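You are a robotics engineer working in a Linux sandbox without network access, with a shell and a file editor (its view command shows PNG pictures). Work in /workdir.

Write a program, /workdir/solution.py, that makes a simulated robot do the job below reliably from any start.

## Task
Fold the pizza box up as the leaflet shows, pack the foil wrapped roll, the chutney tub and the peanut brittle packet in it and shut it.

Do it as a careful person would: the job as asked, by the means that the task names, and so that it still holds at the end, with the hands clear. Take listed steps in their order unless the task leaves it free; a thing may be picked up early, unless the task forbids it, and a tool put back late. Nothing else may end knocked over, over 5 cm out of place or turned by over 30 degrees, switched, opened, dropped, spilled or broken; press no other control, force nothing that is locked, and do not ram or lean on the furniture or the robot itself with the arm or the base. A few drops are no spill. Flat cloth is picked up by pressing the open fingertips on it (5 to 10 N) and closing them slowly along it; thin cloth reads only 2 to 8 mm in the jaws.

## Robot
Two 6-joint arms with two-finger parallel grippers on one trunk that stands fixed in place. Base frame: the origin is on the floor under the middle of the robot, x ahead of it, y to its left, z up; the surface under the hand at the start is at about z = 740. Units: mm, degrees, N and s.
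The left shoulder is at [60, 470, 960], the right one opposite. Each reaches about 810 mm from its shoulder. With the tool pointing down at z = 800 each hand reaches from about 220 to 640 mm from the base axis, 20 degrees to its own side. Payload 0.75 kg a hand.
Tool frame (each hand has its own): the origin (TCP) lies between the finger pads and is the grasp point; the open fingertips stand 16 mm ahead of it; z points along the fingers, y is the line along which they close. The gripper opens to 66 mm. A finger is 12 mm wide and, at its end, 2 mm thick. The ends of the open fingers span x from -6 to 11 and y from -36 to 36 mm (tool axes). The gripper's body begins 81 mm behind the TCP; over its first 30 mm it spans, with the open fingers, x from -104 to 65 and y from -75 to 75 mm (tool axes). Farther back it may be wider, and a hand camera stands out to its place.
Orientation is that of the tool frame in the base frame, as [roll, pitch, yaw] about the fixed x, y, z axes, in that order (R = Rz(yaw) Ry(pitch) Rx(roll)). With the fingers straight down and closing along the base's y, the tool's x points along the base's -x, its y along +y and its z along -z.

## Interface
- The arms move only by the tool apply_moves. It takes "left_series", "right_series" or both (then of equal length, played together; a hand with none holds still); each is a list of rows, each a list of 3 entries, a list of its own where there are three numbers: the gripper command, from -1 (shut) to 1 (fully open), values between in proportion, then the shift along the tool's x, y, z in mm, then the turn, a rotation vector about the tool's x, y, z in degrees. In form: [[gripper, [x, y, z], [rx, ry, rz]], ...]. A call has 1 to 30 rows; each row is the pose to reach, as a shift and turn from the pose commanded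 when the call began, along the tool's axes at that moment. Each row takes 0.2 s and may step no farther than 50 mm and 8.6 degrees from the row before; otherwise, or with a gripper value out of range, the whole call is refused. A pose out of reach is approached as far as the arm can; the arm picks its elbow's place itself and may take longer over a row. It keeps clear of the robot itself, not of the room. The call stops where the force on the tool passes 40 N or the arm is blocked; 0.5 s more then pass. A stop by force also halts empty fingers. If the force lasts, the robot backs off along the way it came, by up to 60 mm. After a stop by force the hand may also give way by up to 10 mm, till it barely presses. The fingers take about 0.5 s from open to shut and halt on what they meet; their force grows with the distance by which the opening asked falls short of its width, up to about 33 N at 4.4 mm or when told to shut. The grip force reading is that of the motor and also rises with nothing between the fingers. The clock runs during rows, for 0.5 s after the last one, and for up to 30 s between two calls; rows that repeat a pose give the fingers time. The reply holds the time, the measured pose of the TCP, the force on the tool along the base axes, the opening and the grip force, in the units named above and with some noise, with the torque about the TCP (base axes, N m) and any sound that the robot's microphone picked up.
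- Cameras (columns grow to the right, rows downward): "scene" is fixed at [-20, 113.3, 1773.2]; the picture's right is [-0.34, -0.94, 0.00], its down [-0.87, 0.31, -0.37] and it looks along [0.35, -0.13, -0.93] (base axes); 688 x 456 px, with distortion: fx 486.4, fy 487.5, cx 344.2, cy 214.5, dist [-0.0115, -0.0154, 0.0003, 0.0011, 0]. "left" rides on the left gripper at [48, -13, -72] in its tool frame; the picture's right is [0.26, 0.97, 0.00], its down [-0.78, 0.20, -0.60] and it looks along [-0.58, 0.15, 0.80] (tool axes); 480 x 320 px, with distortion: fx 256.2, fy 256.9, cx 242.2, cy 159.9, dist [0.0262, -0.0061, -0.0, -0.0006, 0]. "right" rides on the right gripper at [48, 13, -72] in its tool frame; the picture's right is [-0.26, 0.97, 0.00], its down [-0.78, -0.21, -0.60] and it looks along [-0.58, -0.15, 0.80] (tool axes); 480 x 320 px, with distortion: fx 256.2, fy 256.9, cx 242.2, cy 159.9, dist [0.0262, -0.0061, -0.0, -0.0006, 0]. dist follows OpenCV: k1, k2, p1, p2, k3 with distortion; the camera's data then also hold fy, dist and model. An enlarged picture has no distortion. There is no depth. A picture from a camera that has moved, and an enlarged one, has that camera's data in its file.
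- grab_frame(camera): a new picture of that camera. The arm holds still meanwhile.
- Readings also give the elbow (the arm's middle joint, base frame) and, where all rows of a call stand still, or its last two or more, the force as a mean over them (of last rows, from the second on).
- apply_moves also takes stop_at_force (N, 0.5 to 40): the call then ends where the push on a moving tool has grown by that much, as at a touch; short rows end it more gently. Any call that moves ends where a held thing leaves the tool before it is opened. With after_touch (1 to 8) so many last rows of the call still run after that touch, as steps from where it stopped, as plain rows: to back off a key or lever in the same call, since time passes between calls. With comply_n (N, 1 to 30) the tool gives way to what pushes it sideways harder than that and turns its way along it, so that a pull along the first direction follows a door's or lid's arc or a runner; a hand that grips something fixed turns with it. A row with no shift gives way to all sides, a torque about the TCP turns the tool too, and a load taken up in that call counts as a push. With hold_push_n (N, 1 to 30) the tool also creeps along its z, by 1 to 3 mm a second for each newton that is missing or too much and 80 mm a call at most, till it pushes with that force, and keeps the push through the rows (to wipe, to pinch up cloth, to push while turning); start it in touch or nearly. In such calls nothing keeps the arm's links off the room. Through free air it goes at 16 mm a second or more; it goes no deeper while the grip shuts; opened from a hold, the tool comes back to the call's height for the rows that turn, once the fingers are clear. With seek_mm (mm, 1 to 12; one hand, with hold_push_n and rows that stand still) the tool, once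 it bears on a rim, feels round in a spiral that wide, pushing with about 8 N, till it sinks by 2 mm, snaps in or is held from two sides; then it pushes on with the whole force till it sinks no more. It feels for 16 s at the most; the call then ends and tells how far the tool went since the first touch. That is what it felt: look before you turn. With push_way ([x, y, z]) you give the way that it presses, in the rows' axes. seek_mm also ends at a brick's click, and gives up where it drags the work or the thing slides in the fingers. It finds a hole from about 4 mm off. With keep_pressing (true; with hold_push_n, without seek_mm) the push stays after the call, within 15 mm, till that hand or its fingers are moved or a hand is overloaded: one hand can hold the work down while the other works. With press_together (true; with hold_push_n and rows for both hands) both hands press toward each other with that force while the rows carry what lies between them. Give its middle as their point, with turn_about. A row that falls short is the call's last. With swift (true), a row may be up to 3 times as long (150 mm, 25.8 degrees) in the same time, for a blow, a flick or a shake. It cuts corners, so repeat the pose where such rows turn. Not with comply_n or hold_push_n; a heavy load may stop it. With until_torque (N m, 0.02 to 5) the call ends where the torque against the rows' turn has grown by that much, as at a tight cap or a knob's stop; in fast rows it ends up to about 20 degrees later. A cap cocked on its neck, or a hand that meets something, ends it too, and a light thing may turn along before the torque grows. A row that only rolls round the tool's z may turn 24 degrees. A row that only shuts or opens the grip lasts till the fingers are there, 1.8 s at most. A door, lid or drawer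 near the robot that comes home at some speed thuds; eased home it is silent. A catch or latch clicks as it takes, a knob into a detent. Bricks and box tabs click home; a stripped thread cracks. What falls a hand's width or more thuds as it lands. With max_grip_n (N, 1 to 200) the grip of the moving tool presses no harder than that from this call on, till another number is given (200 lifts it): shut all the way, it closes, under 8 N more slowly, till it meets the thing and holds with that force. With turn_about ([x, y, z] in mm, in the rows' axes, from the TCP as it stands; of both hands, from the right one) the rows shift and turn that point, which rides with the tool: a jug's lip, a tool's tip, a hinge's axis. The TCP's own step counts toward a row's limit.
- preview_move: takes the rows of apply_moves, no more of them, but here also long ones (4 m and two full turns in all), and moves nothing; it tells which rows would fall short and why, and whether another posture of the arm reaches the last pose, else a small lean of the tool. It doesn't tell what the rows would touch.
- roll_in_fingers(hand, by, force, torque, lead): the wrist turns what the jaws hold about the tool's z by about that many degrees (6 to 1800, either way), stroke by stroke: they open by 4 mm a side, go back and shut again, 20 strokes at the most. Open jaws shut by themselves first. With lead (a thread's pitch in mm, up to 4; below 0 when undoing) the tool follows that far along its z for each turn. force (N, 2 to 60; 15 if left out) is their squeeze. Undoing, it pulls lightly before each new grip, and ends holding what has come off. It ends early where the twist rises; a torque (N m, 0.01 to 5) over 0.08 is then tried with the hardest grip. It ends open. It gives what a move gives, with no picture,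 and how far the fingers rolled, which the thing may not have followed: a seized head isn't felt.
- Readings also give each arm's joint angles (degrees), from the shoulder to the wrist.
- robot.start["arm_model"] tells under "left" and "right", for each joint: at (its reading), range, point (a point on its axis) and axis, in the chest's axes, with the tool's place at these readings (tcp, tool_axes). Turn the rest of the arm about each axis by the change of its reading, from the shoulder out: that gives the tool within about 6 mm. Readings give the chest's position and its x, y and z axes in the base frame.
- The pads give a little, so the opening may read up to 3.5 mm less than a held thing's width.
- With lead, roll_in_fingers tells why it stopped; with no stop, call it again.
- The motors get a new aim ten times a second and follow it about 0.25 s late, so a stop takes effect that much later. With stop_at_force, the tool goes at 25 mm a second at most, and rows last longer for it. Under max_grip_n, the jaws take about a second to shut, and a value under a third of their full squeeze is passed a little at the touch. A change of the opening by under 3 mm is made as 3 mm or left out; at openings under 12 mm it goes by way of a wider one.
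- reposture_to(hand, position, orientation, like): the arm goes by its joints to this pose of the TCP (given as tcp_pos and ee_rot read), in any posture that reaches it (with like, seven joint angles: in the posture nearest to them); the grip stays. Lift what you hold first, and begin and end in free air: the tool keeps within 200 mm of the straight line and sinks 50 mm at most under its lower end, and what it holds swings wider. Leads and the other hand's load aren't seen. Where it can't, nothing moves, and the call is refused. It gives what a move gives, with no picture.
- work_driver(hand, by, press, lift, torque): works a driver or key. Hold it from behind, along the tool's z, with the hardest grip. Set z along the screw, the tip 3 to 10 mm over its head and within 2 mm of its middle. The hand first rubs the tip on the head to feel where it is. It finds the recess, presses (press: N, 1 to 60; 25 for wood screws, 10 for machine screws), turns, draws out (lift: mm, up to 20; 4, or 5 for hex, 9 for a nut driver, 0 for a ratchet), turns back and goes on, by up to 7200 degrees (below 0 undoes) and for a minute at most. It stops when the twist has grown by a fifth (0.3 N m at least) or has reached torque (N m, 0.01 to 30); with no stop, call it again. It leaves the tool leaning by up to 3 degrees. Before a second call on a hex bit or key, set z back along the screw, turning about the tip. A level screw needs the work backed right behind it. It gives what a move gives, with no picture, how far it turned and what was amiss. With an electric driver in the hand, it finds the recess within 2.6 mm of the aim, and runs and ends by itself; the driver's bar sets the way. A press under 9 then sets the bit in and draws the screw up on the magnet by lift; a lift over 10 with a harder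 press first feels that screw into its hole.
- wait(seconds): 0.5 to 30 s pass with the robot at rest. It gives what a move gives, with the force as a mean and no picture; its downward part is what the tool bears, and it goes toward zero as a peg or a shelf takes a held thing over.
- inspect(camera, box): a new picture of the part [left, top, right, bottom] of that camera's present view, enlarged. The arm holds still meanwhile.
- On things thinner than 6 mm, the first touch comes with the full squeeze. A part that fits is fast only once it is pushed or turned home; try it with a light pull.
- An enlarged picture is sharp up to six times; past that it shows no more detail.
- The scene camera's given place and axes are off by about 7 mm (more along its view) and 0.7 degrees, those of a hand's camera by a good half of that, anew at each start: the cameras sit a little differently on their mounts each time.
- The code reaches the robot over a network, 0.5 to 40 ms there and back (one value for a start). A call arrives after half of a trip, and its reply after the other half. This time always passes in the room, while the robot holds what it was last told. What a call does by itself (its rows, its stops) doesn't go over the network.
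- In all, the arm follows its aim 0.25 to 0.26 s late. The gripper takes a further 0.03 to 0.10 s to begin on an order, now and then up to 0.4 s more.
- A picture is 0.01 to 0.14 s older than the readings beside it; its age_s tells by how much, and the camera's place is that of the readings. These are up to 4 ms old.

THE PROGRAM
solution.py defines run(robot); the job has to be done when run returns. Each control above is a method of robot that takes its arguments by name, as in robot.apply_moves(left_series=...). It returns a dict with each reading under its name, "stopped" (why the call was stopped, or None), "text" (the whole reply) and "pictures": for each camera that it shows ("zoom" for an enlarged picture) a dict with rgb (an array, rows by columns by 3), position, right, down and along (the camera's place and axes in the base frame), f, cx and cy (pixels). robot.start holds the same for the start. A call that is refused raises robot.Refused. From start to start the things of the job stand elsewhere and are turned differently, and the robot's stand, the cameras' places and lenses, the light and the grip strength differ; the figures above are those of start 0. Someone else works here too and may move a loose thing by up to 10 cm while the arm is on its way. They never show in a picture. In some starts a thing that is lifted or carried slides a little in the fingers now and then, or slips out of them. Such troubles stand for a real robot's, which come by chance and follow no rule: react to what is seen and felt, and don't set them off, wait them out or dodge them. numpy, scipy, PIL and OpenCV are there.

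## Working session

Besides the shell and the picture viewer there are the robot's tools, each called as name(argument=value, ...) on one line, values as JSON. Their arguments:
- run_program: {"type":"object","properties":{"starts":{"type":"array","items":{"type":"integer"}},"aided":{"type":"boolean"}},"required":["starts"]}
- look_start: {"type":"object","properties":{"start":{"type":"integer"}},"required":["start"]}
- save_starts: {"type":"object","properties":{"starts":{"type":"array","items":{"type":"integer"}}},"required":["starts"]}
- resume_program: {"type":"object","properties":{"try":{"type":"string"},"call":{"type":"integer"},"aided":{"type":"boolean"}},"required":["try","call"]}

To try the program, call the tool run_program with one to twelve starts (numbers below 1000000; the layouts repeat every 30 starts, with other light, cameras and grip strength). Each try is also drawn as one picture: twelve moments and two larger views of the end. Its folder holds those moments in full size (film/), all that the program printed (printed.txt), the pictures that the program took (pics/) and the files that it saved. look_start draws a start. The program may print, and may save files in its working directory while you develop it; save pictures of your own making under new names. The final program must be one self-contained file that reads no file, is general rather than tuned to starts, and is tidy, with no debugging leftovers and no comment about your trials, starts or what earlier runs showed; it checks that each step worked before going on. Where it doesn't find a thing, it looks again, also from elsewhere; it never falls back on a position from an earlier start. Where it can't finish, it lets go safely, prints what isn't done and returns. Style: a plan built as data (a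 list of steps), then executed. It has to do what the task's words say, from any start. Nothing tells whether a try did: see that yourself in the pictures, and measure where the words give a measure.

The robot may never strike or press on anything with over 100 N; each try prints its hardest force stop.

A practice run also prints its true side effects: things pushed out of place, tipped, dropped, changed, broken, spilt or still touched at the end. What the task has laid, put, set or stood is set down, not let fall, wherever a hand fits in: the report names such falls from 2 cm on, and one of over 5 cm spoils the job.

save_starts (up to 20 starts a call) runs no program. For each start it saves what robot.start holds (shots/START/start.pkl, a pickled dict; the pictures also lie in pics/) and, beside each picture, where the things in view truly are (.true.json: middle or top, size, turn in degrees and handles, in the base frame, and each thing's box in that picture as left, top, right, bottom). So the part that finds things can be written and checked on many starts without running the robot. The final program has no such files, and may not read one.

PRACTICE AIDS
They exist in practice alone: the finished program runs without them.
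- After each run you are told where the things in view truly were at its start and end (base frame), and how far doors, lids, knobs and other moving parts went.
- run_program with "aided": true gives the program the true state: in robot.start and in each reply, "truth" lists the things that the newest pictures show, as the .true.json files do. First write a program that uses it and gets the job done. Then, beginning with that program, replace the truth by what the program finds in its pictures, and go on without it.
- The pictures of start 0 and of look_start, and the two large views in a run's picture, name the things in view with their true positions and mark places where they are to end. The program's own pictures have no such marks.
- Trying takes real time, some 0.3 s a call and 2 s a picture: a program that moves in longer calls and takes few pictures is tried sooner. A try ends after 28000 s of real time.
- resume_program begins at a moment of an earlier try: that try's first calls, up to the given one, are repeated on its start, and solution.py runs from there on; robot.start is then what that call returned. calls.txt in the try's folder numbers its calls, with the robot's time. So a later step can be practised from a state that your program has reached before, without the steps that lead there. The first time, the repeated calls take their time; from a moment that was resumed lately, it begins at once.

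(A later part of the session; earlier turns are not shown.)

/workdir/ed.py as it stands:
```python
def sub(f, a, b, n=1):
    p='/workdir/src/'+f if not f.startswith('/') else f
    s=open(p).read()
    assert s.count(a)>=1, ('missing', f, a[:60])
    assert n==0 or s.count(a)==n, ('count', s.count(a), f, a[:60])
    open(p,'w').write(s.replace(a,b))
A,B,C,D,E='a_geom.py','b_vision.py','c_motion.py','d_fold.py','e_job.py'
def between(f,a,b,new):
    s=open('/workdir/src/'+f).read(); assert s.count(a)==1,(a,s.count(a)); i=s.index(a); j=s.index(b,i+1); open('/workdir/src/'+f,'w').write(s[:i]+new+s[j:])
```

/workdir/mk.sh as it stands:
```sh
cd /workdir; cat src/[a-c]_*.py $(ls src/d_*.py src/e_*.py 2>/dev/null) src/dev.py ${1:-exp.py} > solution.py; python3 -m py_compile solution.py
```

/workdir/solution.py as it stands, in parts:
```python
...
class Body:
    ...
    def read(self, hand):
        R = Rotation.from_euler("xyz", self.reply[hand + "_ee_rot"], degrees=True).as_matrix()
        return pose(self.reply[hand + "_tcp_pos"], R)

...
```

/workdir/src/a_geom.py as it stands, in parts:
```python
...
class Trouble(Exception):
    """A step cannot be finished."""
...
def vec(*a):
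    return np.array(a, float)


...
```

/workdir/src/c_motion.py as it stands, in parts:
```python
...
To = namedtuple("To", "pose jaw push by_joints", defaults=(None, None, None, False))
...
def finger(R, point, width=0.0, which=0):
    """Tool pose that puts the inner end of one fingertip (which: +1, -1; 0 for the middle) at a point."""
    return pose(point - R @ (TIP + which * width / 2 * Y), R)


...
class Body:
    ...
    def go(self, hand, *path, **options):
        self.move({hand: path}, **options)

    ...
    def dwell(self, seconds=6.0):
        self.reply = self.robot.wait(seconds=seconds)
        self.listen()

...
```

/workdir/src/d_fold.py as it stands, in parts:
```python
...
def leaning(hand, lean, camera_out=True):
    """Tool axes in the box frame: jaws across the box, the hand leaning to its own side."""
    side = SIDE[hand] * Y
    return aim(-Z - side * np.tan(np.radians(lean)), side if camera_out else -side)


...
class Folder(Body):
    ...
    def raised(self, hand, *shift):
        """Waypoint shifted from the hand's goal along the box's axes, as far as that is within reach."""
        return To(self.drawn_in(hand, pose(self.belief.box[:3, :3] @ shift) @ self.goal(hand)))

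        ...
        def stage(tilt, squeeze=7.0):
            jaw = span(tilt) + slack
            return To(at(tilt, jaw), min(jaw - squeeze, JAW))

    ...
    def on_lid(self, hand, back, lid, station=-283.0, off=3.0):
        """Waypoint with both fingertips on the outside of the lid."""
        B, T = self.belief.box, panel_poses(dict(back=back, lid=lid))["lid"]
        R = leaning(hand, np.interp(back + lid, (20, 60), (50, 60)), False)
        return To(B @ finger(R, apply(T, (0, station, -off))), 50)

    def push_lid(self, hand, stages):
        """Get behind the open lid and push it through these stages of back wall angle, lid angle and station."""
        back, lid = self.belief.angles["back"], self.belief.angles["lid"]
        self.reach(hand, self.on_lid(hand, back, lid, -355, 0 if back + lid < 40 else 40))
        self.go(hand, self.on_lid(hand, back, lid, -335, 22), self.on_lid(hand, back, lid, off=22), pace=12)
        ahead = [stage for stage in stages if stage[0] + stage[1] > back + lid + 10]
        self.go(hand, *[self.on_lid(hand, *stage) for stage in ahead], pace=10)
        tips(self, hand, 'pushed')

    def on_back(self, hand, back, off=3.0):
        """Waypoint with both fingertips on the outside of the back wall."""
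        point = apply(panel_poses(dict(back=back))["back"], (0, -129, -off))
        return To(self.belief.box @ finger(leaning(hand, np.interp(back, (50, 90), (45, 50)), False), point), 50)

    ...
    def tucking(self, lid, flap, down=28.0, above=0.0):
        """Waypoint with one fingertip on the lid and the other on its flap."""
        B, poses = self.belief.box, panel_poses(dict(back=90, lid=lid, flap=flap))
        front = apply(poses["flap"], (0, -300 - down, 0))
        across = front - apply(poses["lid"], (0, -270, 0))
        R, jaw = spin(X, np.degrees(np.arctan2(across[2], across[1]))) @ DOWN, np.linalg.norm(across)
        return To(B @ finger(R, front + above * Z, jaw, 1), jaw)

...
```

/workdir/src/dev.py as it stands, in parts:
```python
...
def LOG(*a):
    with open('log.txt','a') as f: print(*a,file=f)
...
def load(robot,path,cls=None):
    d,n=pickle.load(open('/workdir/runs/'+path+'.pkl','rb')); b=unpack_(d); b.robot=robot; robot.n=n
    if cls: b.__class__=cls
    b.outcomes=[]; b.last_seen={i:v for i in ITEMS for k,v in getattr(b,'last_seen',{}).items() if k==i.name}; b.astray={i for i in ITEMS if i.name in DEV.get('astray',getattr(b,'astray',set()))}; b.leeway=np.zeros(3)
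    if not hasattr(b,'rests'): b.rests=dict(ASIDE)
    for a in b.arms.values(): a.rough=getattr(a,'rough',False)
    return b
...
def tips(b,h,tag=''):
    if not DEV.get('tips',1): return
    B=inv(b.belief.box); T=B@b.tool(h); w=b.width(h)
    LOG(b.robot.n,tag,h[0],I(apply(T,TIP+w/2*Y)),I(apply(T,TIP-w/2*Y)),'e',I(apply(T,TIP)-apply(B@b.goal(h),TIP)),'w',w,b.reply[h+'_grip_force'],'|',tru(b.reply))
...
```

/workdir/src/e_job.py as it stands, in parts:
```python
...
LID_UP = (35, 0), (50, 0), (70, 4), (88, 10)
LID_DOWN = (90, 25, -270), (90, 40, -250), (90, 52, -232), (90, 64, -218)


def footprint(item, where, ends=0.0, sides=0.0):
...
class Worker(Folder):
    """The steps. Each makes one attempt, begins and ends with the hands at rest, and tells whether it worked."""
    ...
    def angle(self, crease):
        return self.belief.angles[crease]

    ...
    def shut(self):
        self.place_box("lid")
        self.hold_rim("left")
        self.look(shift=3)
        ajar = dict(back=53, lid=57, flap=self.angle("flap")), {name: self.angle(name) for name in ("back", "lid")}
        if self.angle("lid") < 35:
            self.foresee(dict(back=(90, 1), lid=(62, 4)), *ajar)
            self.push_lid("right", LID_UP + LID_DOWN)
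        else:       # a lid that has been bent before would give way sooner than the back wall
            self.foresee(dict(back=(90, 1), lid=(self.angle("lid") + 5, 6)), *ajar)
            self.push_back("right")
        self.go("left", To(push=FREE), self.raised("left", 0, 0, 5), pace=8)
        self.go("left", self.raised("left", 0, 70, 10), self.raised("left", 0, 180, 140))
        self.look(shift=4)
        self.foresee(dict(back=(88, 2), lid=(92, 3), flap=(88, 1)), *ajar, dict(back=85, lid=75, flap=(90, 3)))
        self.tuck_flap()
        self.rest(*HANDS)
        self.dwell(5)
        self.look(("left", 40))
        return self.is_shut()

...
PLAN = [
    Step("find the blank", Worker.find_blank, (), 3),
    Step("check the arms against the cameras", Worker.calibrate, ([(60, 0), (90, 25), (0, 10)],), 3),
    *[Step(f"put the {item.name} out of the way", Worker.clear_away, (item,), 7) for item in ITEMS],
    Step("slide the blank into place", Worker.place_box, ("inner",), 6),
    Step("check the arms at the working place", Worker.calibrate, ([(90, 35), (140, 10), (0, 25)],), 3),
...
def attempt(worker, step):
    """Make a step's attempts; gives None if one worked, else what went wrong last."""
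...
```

resume_program(try="132_start186", call=750, aided=true)

```text
start 186: the program ran to its end; ended at 1804 s after 66 calls; force stops 0; side effects: none; picture: runs/133_start186/film.png
truly, at the start (base frame, mm): pizza box middle [445.0, -153.0, 741.0], turned 171.0 degrees; foil wrapped roll middle [532.0, 95.0, 752.0], turned 56.0 degrees; pizza box inside top [445.0, -154.0, 743.0], turned 171.0 degrees; chutney tub middle [352.0, 74.0, 752.0], turned -47.0 degrees; peanut brittle packet middle [390.0, 207.0, 749.0], turned -50.0 degrees; pizza box right side middle [339.0, -137.0, 741.0], turned to -0.0 degrees (shut 90.0, open 0.0); pizza box right front ear middle [356.0, -25.0, 741.0], turned to -0.0 degrees (shut 90.0, open 0.0); pizza box right back ear middle [322.0, -247.0, 741.0], turned to 0.0 degrees (shut 90.0, open 0.0); pizza box front wall middle [462.0, -42.0, 741.0], turned to -0.0 degrees (shut 90.0, open 0.0); pizza box back wall middle [428.0, -264.0, 741.0], turned to -0.0 degrees (shut 90.0, open 0.0); pizza box wall top middle [466.0, -13.0, 741.0], turned to -0.0 degrees (shut 90.0, open 0.0); pizza box inner wall middle [471.0, 15.0, 741.0], turned to -0.0 degrees (shut 90.0, open 0.0); pizza box left side middle [551.0, -169.0, 741.0], turned to -0.0 degrees (shut 90.0, open 0.0); pizza box right lid wing middle [316.0, -358.0, 741.0], turned to 0.0 degrees (shut 90.0, open 0.0); pizza box left front ear middle [568.0, -58.0, 741.0], turned to -0.0 degrees (shut 90.0, open 0.0); pizza box left back ear middle [534.0, -279.0, 741.0], turned to 0.0 degrees (shut 90.0, open 0.0)
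truly, at the end (base frame, mm): pizza box wall top middle [369.0, 131.0, 792.0], turned to 93.1 degrees (shut 90.0, open 0.0); pizza box front wall middle [369.0, 134.0, 767.0], turned to 89.5 degrees (shut 90.0, open 0.0); pizza box inner wall middle [369.0, 128.0, 767.0], turned to 87.3 degrees (shut 90.0, open 0.0); pizza box lid flap middle [369.0, 123.0, 771.0], turned to 85.8 degrees (shut 90.0, open 0.0)
truly, parts that move: pizza box right side turns from 90 (shut) to 0 (open) degrees: -0 at the start, -0 to 139.1 on the way, 89.6 at the end; pizza box right front ear turns from 90 (shut) to 0 (open) degrees: -0 at the start, -9.2 to 142.9 on the way, 89.6 at the end; pizza box right back ear turns from 90 (shut) to 0 (open) degrees: 0 at the start, -9.2 to 147.7 on the way, 89.5 at the end; pizza box front wall turns from 90 (shut) to 0 (open) degrees: -0 at the start, -0.2 to 90.7 on the way, 89.5 at the end; pizza box back wall turns from 90 (shut) to 0 (open) degrees: -0 at the start, -1.2 to 90.5 on the way, 87.9 at the end; pizza box wall top turns from 90 (shut) to 0 (open) degrees: -0 at the start, -0.5 to 93.9 on the way, 93.1 at the end; pizza box inner wall turns from 90 (shut) to 0 (open) degrees: -0 at the start, -0 to 143.3 on the way, 87.3 at the end; pizza box left side turns from 90 (shut) to 0 (open) degrees: -0 at the start, -0 to 141.2 on the way, 89.6 at the end
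```

```bash
cd /workdir && cut -c1-200 runs/133_start186/log.txt
```

```text
== 25.1 shut the lid (call 750, 0s)
753 rim l -27,76,55 28,76,55 e 0,0,-1 w 55.6 0.1 | 370,43,741 0 t0 ns=89 fs=89 front=89 top=88 inner=91 back=39 nfe=90 ffe=90 nbe=86 fbe=85 
754 look 95 371,42,-0 e1,-1,-0 ns=90/89 fs=90/89 front=90/89 top=90/88 inner=90/91 back=38/39 nfe=90/90 ffe=90/90 nbe=85/86 fbe=86/85 fw=94 nw=94 flap=59
759 pushed r 23,-14,94 -27,-15,94 e -2,2,2 w 49.8 0.0 | 370,44,741 0 t0 back=90 lid=62 nbe=90 fw=93 nw=90 flap=58 
762 look 99 46 51 38 51 371,43,0 e1,-1,0 back=91/90 lid=64/62 nbe=85/90 fbe=86/90 fw=94/93 nw=94/90 flap=59/58
TROUBLE 762 forced
766 look 73 71 75 73 371,43,0 e2,-1,0 back=42 lid=1
== 25.2 shut the lid (call 766, 1688s)
771 rim l -27,76,56 28,76,56 e 0,0,0 w 55.6 0.0 | 369,44,741 0 t0 back=48 nbe=86 
772 look 75 371,42,0 e2,-2,0 back=43/48 nbe=85/86 fbe=86/86
777 pushed r 23,-14,93 -27,-15,93 e -2,2,1 w 50.0 0.0 | back=89 lid=64 nbe=90 
780 look 99 46 50 38 46 371,43,-0 e2,-1,-0 back=90/89 lid=66/64 nbe=85/90 fbe=86/90
782 take l -1,88,98 -1,36,104 e -1,1,1 w 52.7 0.0 | back=90 lid=67 fbe=90 
786 (72, 120) l 2,69,73 3,45,92 e 2,6,-2 w 30.9 0.6 | 370,44,741 0 t0 lid=75 flap=109 
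787 (76, 117, 26) l 2,70,64 3,46,83 e 3,4,-2 w 30.9 1.0 | lid=78 
788 (80, 110, 22) l 3,74,57 3,47,75 e 3,4,-2 w 32.1 2.9 | lid=81 flap=100 
790 press l -1,86,53 -1,38,53 e -1,2,-3 w 48.3 0.3 | 369,47,741 0 t0 back=88 lid=92 flap=88 
800 look 96/99 57/76 86/78 96/89 371,46,-0 e2,-1,-0 lid=92 flap=88
== 26.1 press the shut box's tabs home (call 800, 1771s)
807 18 l 34,83,53 -32,83,53 e 1,-1,-1 w 65.7 0.2 | 
808 23 l 34,83,53 -32,83,53 e 1,-1,-1 w 65.7 0.0 | flap=86 
809 28 l 34,83,53 -32,83,53 e 1,-1,-1 w 65.7 0.1 | 
810 33 l 34,83,53 -32,83,52 e 1,-1,-1 w 65.7 0.0 | top=90 
811 38 l 34,83,52 -32,83,52 e 1,-1,-2 w 65.7 0.1 | inner=89 
812 pressed l 34,83,52 -32,83,52 e 1,-1,-2 w 65.7 0.0 | top=93 
816 look 93 88 79 371,46,-0 e2,-2,-0 top=90/93 inner=90/87 flap=88/86
DONE
END sim 1803.6 real 89 cpu 5
```

```bash
cd /workdir && cat > tmp/e1.py <<'EOF'
from ed import *
sub(E, '''        ajar = dict(back=53, lid=57, flap=self.angle("flap")), {name: self.angle(name) for name in ("back", "lid")}
''', '''        ajar = [dict(back=back, lid=lid, flap=self.angle("flap"))
                for back, lid in ((53, 57), (48, 34), (self.angle("back"), self.angle("lid")))]
''')
EOF
PYTHONPATH=. python3 tmp/e1.py && cat > exp.py <<'EOF'

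def main(robot):
    DEV['most']=3; DEV['tips']=1
    w=load(robot,'132_start186/s25',Worker)
    real=Worker.tuck_flap
    def bad(self):
        Worker.tuck_flap=real
        B=self.belief.box; flap=self.angle('flap')
        self.go("left", self.tucking(64, flap, above=40)._replace(by_joints=True), self.tucking(64, flap, above=8), max_grip_n=20)
        self.go("left", self.tucking(68, flap), pace=6)
        self.go("right", self.raised("right", 0, -90, 10), self.on_back("right", 90, 27))
        self.go("right", self.on_back("right", 90), pace=6)
        self.go("left", self.tucking(72, 50), self.tucking(78,35), self.tucking(82,25), pace=5)
        self.dwell(6)
        tips(self,'left','forced')
        raise Trouble('forced')
    Worker.tuck_flap=bad
    for step in PLAN[25:]:
        t=attempt(w,step)
        if t: LOG('FAILED',t); return
    LOG('DONE')
EOF
sh mk.sh
```

```text
(no output)
```

resume_program(try="132_start186", call=750, aided=true)

```text
start 186: the program ran to its end; ended at 1871 s after 92 calls; force stops 0; side effects: none; picture: runs/134_start186/film.png
truly, at the start (base frame, mm): pizza box middle [445.0, -153.0, 741.0], turned 171.0 degrees; foil wrapped roll middle [532.0, 95.0, 752.0], turned 56.0 degrees; pizza box inside top [445.0, -154.0, 743.0], turned 171.0 degrees; chutney tub middle [352.0, 74.0, 752.0], turned -47.0 degrees; peanut brittle packet middle [390.0, 207.0, 749.0], turned -50.0 degrees; pizza box right side middle [339.0, -137.0, 741.0], turned to -0.0 degrees (shut 90.0, open 0.0); pizza box right front ear middle [356.0, -25.0, 741.0], turned to -0.0 degrees (shut 90.0, open 0.0); pizza box right back ear middle [322.0, -247.0, 741.0], turned to 0.0 degrees (shut 90.0, open 0.0); pizza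 box front wall middle [462.0, -42.0, 741.0], turned to -0.0 degrees (shut 90.0, open 0.0); pizza box back wall middle [428.0, -264.0, 741.0], turned to -0.0 degrees (shut 90.0, open 0.0); pizza box wall top middle [466.0, -13.0, 741.0], turned to -0.0 degrees (shut 90.0, open 0.0); pizza box inner wall middle [471.0, 15.0, 741.0], turned to -0.0 degrees (shut 90.0, open 0.0); pizza box left side middle [551.0, -169.0, 741.0], turned to -0.0 degrees (shut 90.0, open 0.0); pizza box right lid wing middle [316.0, -358.0, 741.0], turned to 0.0 degrees (shut 90.0, open 0.0); pizza box left front ear middle [568.0, -58.0, 741.0], turned to -0.0 degrees (shut 90.0, open 0.0); pizza box left back ear middle [534.0, -279.0, 741.0], turned to 0.0 degrees (shut 90.0, open 0.0)
truly, at the end (base frame, mm): pizza box middle [368.0, 79.0, 741.0], turned -180.0 degrees; foil wrapped roll middle [369.0, 39.0, 755.0], turned 0.0 degrees; pizza box inside top [368.0, 77.0, 743.0], turned -180.0 degrees; chutney tub middle [406.0, 103.0, 755.0], turned -47.0 degrees; peanut brittle packet middle [334.0, 101.0, 752.0], turned -90.0 degrees; pizza box wall top middle [368.0, 162.0, 793.0], turned to 85.3 degrees (shut 90.0, open 0.0); pizza box right front ear middle [316.0, 162.0, 768.0], turned to 89.6 degrees (shut 90.0, open 0.0); pizza box front wall middle [368.0, 165.0, 767.0], turned to 89.5 degrees (shut 90.0, open 0.0); pizza box inner wall middle [368.0, 158.0, 768.0], turned to 93.9 degrees (shut 90.0, open 0.0); pizza box left front ear middle [421.0, 162.0, 768.0], turned to 89.6 degrees (shut 90.0, open 0.0)
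truly, parts that move: pizza box right side turns from 90 (shut) to 0 (open) degrees: -0 at the start, -0 to 89.2 on the way, 89 at the end; pizza box right front ear turns from 90 (shut) to 0 (open) degrees: -0 at the start, -0 to 89.6 on the way, 89.6 at the end; pizza box right back ear turns from 90 (shut) to 0 (open) degrees: 0 at the start, 0 to 90 on the way, 86.3 at the end; pizza box front wall turns from 90 (shut) to 0 (open) degrees: -0 at the start, -0 to 89.8 on the way, 89.5 at the end; pizza box back wall turns from 90 (shut) to 0 (open) degrees: -0 at the start, -0 to 90.5 on the way, 49.8 at the end; pizza box wall top turns from 90 (shut) to 0 (open) degrees: -0 at the start, -0 to 87.8 on the way, 85.3 at the end; pizza box inner wall turns from 90 (shut) to 0 (open) degrees: -0 at the start, -0 to 93.9 on the way, 93.9 at the end; pizza box left side turns from 90 (shut) to 0 (open) degrees: -0 at the start, -0 to 89.1 on the way, 89 at the end
```

```bash
cd /workdir && tail -n +6 runs/134_start186/log.txt | cut -c1-200
```

```text
768 forced l -1,102,67 -1,47,71 e -1,2,-2 w 55.6 0.1 | 370,45,741 0 t0 lid=82 fbe=90 
TROUBLE 768 forced
773 look 68 81 91 72 69 371,43,-0 e1,-2,-0 back=49 lid=48 flap=62
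== 25.2 shut the lid (call 773, 1707s)
777 rim l -27,76,55 29,76,55 e 1,0,-1 w 56.7 0.0 | back=48 nbe=86 fbe=86 
778 look 90 371,43,-0 e1,-2,-0 back=49/48 nbe=85/86 fbe=86/86
781 backed r 26,-94,43 -23,-94,43 e 2,-3,-1 w 49.8 0.0 | 369,45,741 0 t0 back=87 lid=47 nbe=89 fbe=89 
784 look 31 87 89 64 64 65 88 371,61,-0 e2,-2,-0 back=68/68 lid=50/48 flap=67/58
786 take l 0,87,94 0,37,102 e 0,2,-1 w 50.6 0.1 | 369,66,741 0 t0 back=64 lid=54 nbe=88 fbe=88 
789 (72, 120) l 0,64,74 1,40,93 e 0,1,-1 w 30.7 0.1 | 369,83,741 0 t0 
790 (76, 117, 26) l 0,67,65 0,43,84 e 0,1,-1 w 30.7 0.1 | 369,84,741 0 t0 
791 (80, 110, 22) l 1,72,57 0,44,75 e 1,0,-2 w 33.6 0.0 | 
793 press l -2,86,51 -2,37,51 e -2,2,-5 w 49.8 0.0 | 369,85,741 0 t0 lid=49 
803 look 67/83 67/83 96/96 96/96 74/95 88/96 96/96 96/96 61/84 371,83,-0 e2,-2,-0 back=50 flap=61
== 25.3 shut the lid (call 803, 1782s)
813 look 91 372,42,0 e2,-1,0 top=90/85
816 rim l -29,77,56 28,77,56 e -1,1,0 w 56.7 0.0 | 370,43,741 0 t0 top=85 inner=94 back=49 
817 look 91 372,41,0 e2,-2,0 inner=90/94 back=50/49
820 backed r 25,-94,42 -24,-94,42 e 0,-3,-2 w 49.8 0.0 | back=87 nbe=89 fbe=89 
823 look 31 89 89 65 64 66 87 372,58,0 e2,-1,0 back=70/70 flap=67/60
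825 take l 1,86,93 1,37,102 e 1,1,-2 w 50.6 0.0 | 368,63,741 1 t0 back=66 lid=53 nbe=88 fbe=88 flap=60 
828 (72, 120) l 1,64,73 1,39,93 e 1,1,-2 w 31.7 0.0 | 368,77,741 0 t0 
829 (76, 117, 26) l -1,67,65 0,43,85 e -1,1,-1 w 31.7 0.0 | 368,78,741 0 t0 
830 (80, 110, 22) l 1,72,58 1,46,75 e 1,2,-1 w 31.7 0.1 | 
832 press l -2,88,51 -2,38,50 e -2,3,-5 w 50.6 0.1 | 369,78,741 0 t0 lid=47 
842 look 67/86 95/97 92/97 91/96 92/96 95/97 95/97 63/87 370,77,-0 e2,-2,-0 back=50 lid=47 flap=61
== 25.4 shut the lid (call 842, 1871s)
enough
END sim 1871.2 real 142 cpu 8
```

```bash
cd /workdir && cp bak/src132/d_fold.py bak/src132/e_job.py src/ && cat > tmp/e1.py <<'EOF'
from ed import *
sub(E, '''        ajar = dict(back=53, lid=57, flap=self.angle("flap")), {name: self.angle(name) for name in ("back", "lid")}
''', '''        ajar = [dict(back=back, lid=lid, flap=self.angle("flap"))
                for back, lid in ((53, 57), (48, 34), (self.angle("back"), self.angle("lid")))]
''')
sub(E, '''        self.push_lid("right", LID_UP + LID_DOWN)
''', '''        self.push_lid("right", LID_UP + LID_DOWN if self.angle("lid") < 40 else LID_AGAIN)
''')
sub(E, '''LID_DOWN = (90, 25, -270), (90, 40, -250), (90, 52, -232), (90, 64, -218)
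''', '''LID_DOWN = (90, 25, -270), (90, 40, -250), (90, 52, -232), (90, 64, -218)
LID_AGAIN = (62, 52, -160), (76, 55, -160), (90, 58, -160), (90, 68, -162)      # a bent lid is soft: push by its hinge
''')
sub(D, '''        ahead = [stage for stage in stages if stage[0] + stage[1] > back + lid + 10]
        self.go(hand, *[self.on_lid(hand, *stage) for stage in ahead], pace=10)
''', '''        ahead = [stage for stage in stages[:-1] if stage[0] + stage[1] > back + lid + 10] + [stages[-1]]
        self.go(hand, *[self.on_lid(hand, *stage) for stage in ahead], pace=10)
''')
EOF
PYTHONPATH=. python3 tmp/e1.py && cat > exp.py <<'EOF'

def main(robot):
    DEV['most']=3; DEV['tips']=1
    w=load(robot,'132_start186/s25',Worker)
    real=Worker.tuck_flap
    def bad(self):
        Worker.tuck_flap=real
        B=self.belief.box; flap=self.angle('flap'); R=leaning("right", 50, False)
        self.go("left", self.tucking(64, flap, above=40)._replace(by_joints=True), self.tucking(64, flap, above=8), max_grip_n=20)
        self.go("left", self.tucking(68, flap), pace=6)
        self.go("right", self.raised("right", 0, -90, 10), To(B @ finger(R, vec(0, -115, 44)), 50))
        self.go("right", To(B @ finger(R, vec(0, -91, 44))), pace=6)
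        self.go("left", self.tucking(72, 50), self.tucking(78,35), self.tucking(82,25), pace=5)
        self.dwell(6)
        tips(self,'left','forced')
        raise Trouble('forced')
    Worker.tuck_flap=bad
    for step in PLAN[25:]:
        t=attempt(w,step)
        if t: LOG('FAILED',t); return
    LOG('DONE')
EOF
sh mk.sh
```

```text
(no output)
```

resume_program(try="132_start186", call=750, aided=true)

```text
start 186: the program ran to its end; ended at 1816 s after 70 calls; force stops 0; side effects: none; picture: runs/135_start186/film.png
truly, at the start (base frame, mm): pizza box middle [445.0, -153.0, 741.0], turned 171.0 degrees; foil wrapped roll middle [532.0, 95.0, 752.0], turned 56.0 degrees; pizza box inside top [445.0, -154.0, 743.0], turned 171.0 degrees; chutney tub middle [352.0, 74.0, 752.0], turned -47.0 degrees; peanut brittle packet middle [390.0, 207.0, 749.0], turned -50.0 degrees; pizza box right side middle [339.0, -137.0, 741.0], turned to -0.0 degrees (shut 90.0, open 0.0); pizza box right front ear middle [356.0, -25.0, 741.0], turned to -0.0 degrees (shut 90.0, open 0.0); pizza box right back ear middle [322.0, -247.0, 741.0], turned to 0.0 degrees (shut 90.0, open 0.0); pizza box front wall middle [462.0, -42.0, 741.0], turned to -0.0 degrees (shut 90.0, open 0.0); pizza box back wall middle [428.0, -264.0, 741.0], turned to -0.0 degrees (shut 90.0, open 0.0); pizza box wall top middle [466.0, -13.0, 741.0], turned to -0.0 degrees (shut 90.0, open 0.0); pizza box inner wall middle [471.0, 15.0, 741.0], turned to -0.0 degrees (shut 90.0, open 0.0); pizza box left side middle [551.0, -169.0, 741.0], turned to -0.0 degrees (shut 90.0, open 0.0); pizza box right lid wing middle [316.0, -358.0, 741.0], turned to 0.0 degrees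 (shut 90.0, open 0.0); pizza box left front ear middle [568.0, -58.0, 741.0], turned to -0.0 degrees (shut 90.0, open 0.0); pizza box left back ear middle [534.0, -279.0, 741.0], turned to 0.0 degrees (shut 90.0, open 0.0)
truly, at the end (base frame, mm): pizza box wall top middle [371.0, 132.0, 792.0], turned to 91.2 degrees (shut 90.0, open 0.0); pizza box right front ear middle [318.0, 132.0, 767.0], turned to 89.6 degrees (shut 90.0, open 0.0); pizza box front wall middle [371.0, 135.0, 767.0], turned to 89.5 degrees (shut 90.0, open 0.0); pizza box inner wall middle [371.0, 129.0, 767.0], turned to 89.3 degrees (shut 90.0, open 0.0)
truly, parts that move: pizza box right side turns from 90 (shut) to 0 (open) degrees: -0 at the start, -0 to 89.4 on the way, 89.4 at the end; pizza box right front ear turns from 90 (shut) to 0 (open) degrees: -0 at the start, -0 to 90 on the way, 89.6 at the end; pizza box right back ear turns from 90 (shut) to 0 (open) degrees: 0 at the start, 0 to 90 on the way, 89.5 at the end; pizza box front wall turns from 90 (shut) to 0 (open) degrees: -0 at the start, -0 to 90.5 on the way, 89.5 at the end; pizza box back wall turns from 90 (shut) to 0 (open) degrees: -0 at the start, -0 to 90.5 on the way, 87.5 at the end; pizza box wall top turns from 90 (shut) to 0 (open) degrees: -0 at the start, -0 to 91.2 on the way, 91.2 at the end; pizza box inner wall turns from 90 (shut) to 0 (open) degrees: -0 at the start, -0 to 91.8 on the way, 89.3 at the end; pizza box left side turns from 90 (shut) to 0 (open) degrees: -0 at the start, -0 to 89.4 on the way, 89.4 at the end
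```

```bash
cd /workdir && tail -n +6 runs/135_start186/log.txt | cut -c1-200
```

```text
768 forced l -1,103,66 -1,47,70 e -1,2,-3 w 55.6 0.0 | 369,45,741 0 t0 lid=82 fbe=90 
TROUBLE 768 forced
773 look 67 89 90 70 68 371,44,-0 e2,-1,-0 back=49 lid=48 flap=61
== 25.2 shut the lid (call 773, 1707s)
777 rim l -28,76,55 29,76,55 e 0,0,-1 w 56.7 0.2 | back=49 nbe=86 fbe=86 
778 look 90 371,43,-0 e2,-2,-0 back=49/49 nbe=85/86 fbe=86/86
782 pushed r 24,-67,66 -25,-67,66 e 0,-1,0 w 49.8 0.0 | back=90 lid=62 nbe=90 fbe=90 
785 look 99 47 50 45 57 47 58 371,45,-0 e1,0,-0 back=91/90 lid=64/62 nbe=85/90 fbe=86/90 flap=58/58
787 take l -1,89,97 -1,36,103 e -1,1,0 w 53.8 0.2 | 370,46,741 0 t0 back=88 lid=70 
791 (72, 120) l 4,68,72 4,44,92 e 4,5,-3 w 31.7 1.0 | 372,47,741 0 t0 back=86 lid=78 flap=105 
792 (76, 117, 26) l 3,71,65 4,46,85 e 4,5,-1 w 31.9 2.1 | lid=80 flap=102 
793 (80, 110, 22) l 3,75,56 4,49,74 e 4,5,-3 w 31.9 1.4 | lid=84 flap=94 
795 press l 0,88,53 0,38,53 e 0,3,-3 w 50.2 0.4 | 371,48,741 0 t0 back=88 lid=92 flap=87 
805 look 96/99 55/75 80/78 76/78 96/99 372,47,-0 e1,-1,-0 back=88 lid=92 flap=88
== 26.1 press the shut box's tabs home (call 805, 1785s)
812 18 l 31,83,53 -34,82,53 e -1,-1,-1 w 65.1 0.1 | 
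813 23 l 31,82,53 -34,82,53 e -1,-1,-1 w 65.1 0.1 | 
814 28 l 31,82,52 -34,82,53 e -1,-1,-2 w 65.1 0.0 | top=90 
815 33 l 31,82,52 -34,82,52 e -1,-1,-2 w 65.1 0.1 | 
816 pressed l 31,82,52 -34,81,52 e -1,-2,-2 w 65.1 0.1 | inner=89 
820 look 94 88 81 372,47,-0 e1,-1,-0 top=90/91 inner=90/89
DONE
END sim 1815.5 real 92 cpu 6
```

```bash
cd /workdir; cat > exp.py <<'EOF'

def main(robot):
    DEV['most']=4; DEV['tips']=1
    w=load(robot,'132_start189/s25',Worker)
    real=Worker.tuck_flap
    def first(self):
        Worker.tuck_flap=bad
        raise Trouble('forced early')
    def bad(self):
        Worker.tuck_flap=real
        B=self.belief.box; flap=self.angle('flap'); R=leaning("right", 50, False)
        self.go("left", self.tucking(64, flap, above=40)._replace(by_joints=True), self.tucking(64, flap, above=8), max_grip_n=20)
        self.go("left", self.tucking(68, flap), pace=6)
        self.go("right", self.raised("right", 0, -90, 10), To(B @ finger(R, vec(0, -115, 44)), 50))
        self.go("right", To(B @ finger(R, vec(0, -91, 44))), pace=6)
        self.go("left", self.tucking(72, 50), self.tucking(78,35), self.tucking(84,25), self.tucking(90,15), pace=5)
        self.dwell(6)
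        tips(self,'left','forced')
        raise Trouble('forced')
    Worker.tuck_flap=first
    for step in PLAN[25:]:
        t=attempt(w,step)
        if t: LOG('FAILED',t); return
    LOG('DONE')
EOF
sh mk.sh
```

```text
(no output)
```

resume_program(try="132_start189", call=762, aided=true)

```text
start 189: the program ran to its end; ended at 1878 s after 86 calls; force stops 0; side effects: none; picture: runs/136_start189/film.png
truly, at the start (base frame, mm): pizza box middle [277.0, -153.0, 741.0], turned -171.0 degrees; foil wrapped roll middle [505.0, 9.0, 752.0], turned -13.0 degrees; pizza box inside top [277.0, -155.0, 743.0], turned -171.0 degrees; chutney tub middle [289.0, 113.0, 752.0], turned 10.0 degrees; peanut brittle packet middle [394.0, 191.0, 749.0], turned -137.0 degrees; pizza box left back ear middle [400.0, -248.0, 741.0], turned to 0.0 degrees (shut 90.0, open 0.0); pizza box inner wall middle [251.0, 14.0, 741.0], turned to -0.0 degrees (shut 90.0, open 0.0); pizza box left front ear middle [366.0, -26.0, 741.0], turned to -0.0 degrees (shut 90.0, open 0.0); pizza box left lid wing middle [406.0, -359.0, 741.0], turned to 0.0 degrees (shut 90.0, open 0.0); pizza box wall top middle [256.0, -14.0, 741.0], turned to -0.0 degrees (shut 90.0, open 0.0); pizza box back wall middle [294.0, -264.0, 741.0], turned to -0.0 degrees (shut 90.0, open 0.0); pizza box front wall middle [260.0, -42.0, 741.0], turned to -0.0 degrees (shut 90.0, open 0.0); pizza box left side middle [383.0, -137.0, 741.0], turned to -0.0 degrees (shut 90.0, open 0.0); pizza box lid middle [310.0, -370.0, 741.0], turned to 0.0 degrees (shut 90.0, open 0.0); pizza box right back ear middle [188.0, -280.0, 741.0], turned to 0.0 degrees (shut 90.0, open 0.0);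 pizza box lid flap middle [326.0, -471.0, 741.0], turned to 0.0 degrees (shut 90.0, open 0.0)
truly, at the end (base frame, mm): pizza box middle [377.0, 45.0, 741.0], turned -180.0 degrees; pizza box wall top middle [376.0, 129.0, 792.0], turned to 91.2 degrees (shut 90.0, open 0.0); pizza box right front ear middle [324.0, 128.0, 767.0], turned to 89.6 degrees (shut 90.0, open 0.0); pizza box front wall middle [376.0, 132.0, 767.0], turned to 89.5 degrees (shut 90.0, open 0.0)
truly, parts that move: pizza box left back ear turns from 90 (shut) to 0 (open) degrees: 0 at the start, -14.9 to 146.1 on the way, 89.5 at the end; pizza box inner wall turns from 90 (shut) to 0 (open) degrees: -0 at the start, -0 to 141.2 on the way, 89.3 at the end; pizza box left front ear turns from 90 (shut) to 0 (open) degrees: -0 at the start, -15 to 143.5 on the way, 89.6 at the end; pizza box left lid wing turns from 90 (shut) to 0 (open) degrees: 0 at the start, 0 to 161.3 on the way, 93.6 at the end; pizza box wall top turns from 90 (shut) to 0 (open) degrees: -0 at the start, -0.4 to 91.2 on the way, 91.2 at the end; pizza box back wall turns from 90 (shut) to 0 (open) degrees: -0 at the start, -1 to 90.5 on the way, 87.5 at the end; pizza box front wall turns from 90 (shut) to 0 (open) degrees: -0 at the start, -0.2 to 90.7 on the way, 89.5 at the end; pizza box left side turns from 90 (shut) to 0 (open) degrees: -0 at the start, -0 to 141.8 on the way, 89.4 at the end
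```

```bash
cd /workdir && tail -n +4 runs/136_start189/log.txt | cut -c1-170
```

```text
773 pushed r 25,-14,94 -25,-15,94 e 0,2,2 w 49.8 0.0 | 374,43,741 0 t0 back=90 lid=61 nfe=90 fbe=90 nw=91 flap=58 
776 look 99 38 58 38 58 38 50 372,44,0 e-2,1,0 back=91/90 lid=63/62 nbe=86/90 fbe=84/90 fw=97/95 nw=93/91 flap=59/58
TROUBLE 776 forced early
780 look 71 71 96 83 56 72 374,44,1 e-2,1,1 back=46 lid=35
== 25.2 shut the lid (call 780, 1710s)
784 rim l -27,75,55 28,76,55 e 1,0,-1 w 55.8 0.0 | 376,43,741 0 t0 back=48 fbe=86 
785 look 96 374,44,1 e-2,1,1 back=47/48 nbe=86/86 fbe=84/86
789 pushed r 25,-15,93 -25,-15,93 e 0,2,1 w 49.8 0.0 | back=88 lid=65 fbe=90 
792 look 99 38 52 38 52 38 52 374,44,1 e-2,1,1 back=90/88 lid=65/65 nbe=86/90 fbe=84/90
798 forced l -1,103,49 -2,45,57 e -1,0,3 w 58.7 0.1 | back=90 lid=88 nbe=90 flap=21 
TROUBLE 798 forced
803 look 61 92 84 84 61 375,44,1 e-1,2,1 back=50 lid=53
== 25.3 shut the lid (call 803, 1771s)
807 rim l -28,76,55 28,76,56 e 0,0,-1 w 56.4 0.1 | 376,42,741 0 t0 back=50 nbe=86 fbe=86 
808 look 96 374,43,1 e-2,1,1 back=50/50 nbe=86/86 fbe=84/86 flap=34
812 pushed r 26,-67,66 -23,-67,66 e 2,-1,1 w 49.8 0.4 | 376,43,741 1 t0 back=86 lid=70 nbe=89 fbe=89 flap=38 
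815 look 93 32 51 36 50 32 51 375,43,1 e-1,0,-0 back=88/87 lid=70/70 nbe=86/89 fbe=84/89 flap=36/38
817 take l -2,93,106 -2,36,102 e -2,1,-2 w 56.6 0.0 | lid=71 
821 (72, 120) l 3,69,73 3,46,92 e 3,6,-2 w 30.3 1.3 | 378,43,741 0 t0 lid=78 flap=105 
822 (76, 117, 26) l 2,72,65 3,48,84 e 3,6,-2 w 30.6 2.8 | lid=81 flap=102 
823 (80, 110, 22) l 2,75,56 3,49,74 e 2,5,-3 w 31.6 2.0 | lid=84 flap=94 
825 press l -2,88,53 -1,37,53 e -2,3,-3 w 51.2 0.3 | 377,45,741 0 t0 lid=92 flap=87 
835 look 99/96 63/77 75/78 68/77 99/97 375,46,1 e-2,1,1 lid=92 flap=88
== 26.1 press the shut box's tabs home (call 835, 1849s)
840 18 l 32,84,53 -32,83,53 e 0,0,-1 w 64.8 0.2 | 
841 23 l 33,84,53 -32,83,53 e 0,0,-1 w 64.8 0.0 | 
842 28 l 33,84,53 -32,83,53 e 0,0,-1 w 64.8 0.1 | 
843 33 l 32,83,53 -32,83,52 e 0,-1,-2 w 64.8 0.1 | top=90 inner=90 
844 pressed l 32,83,52 -32,83,52 e 0,-1,-2 w 64.8 0.1 | 
848 look 99 96 63 375,46,1 e-2,1,1 top=90/91
DONE
END sim 1877.5 real 127 cpu 8
```

```bash
cd /workdir && cat final.sh && sh final.sh && python3 -c "import ast;ast.parse(open('solution.py').read());print('parses')" && wc solution.py && awk 'length>120' solution.py | head && grep -nE "tips\(|watch\(|looked\(|calibrated\(|spotted\(|begin\(|troubled\(|note\(|open\(|pickle|truth" solution.py; ls bak
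```

```text
# builds the stripped, final solution.py
cd /workdir; cat src/[a-e]_*.py | grep -vE "^\s*(tips|watch|looked|calibrated|spotted|begin|troubled|note)\(" > solution.py; python3 -m py_compile solution.py; python3 -m pyflakes solution.py 2>/dev/null; wc -l solution.py
2001 solution.py
parses
 2001 12025 97898 solution.py
final112.py
final116.py
final122.py
final128.py
src073
src078
src085
src092
src099
src106
src111
src116
src119
src122
src128
src132
```

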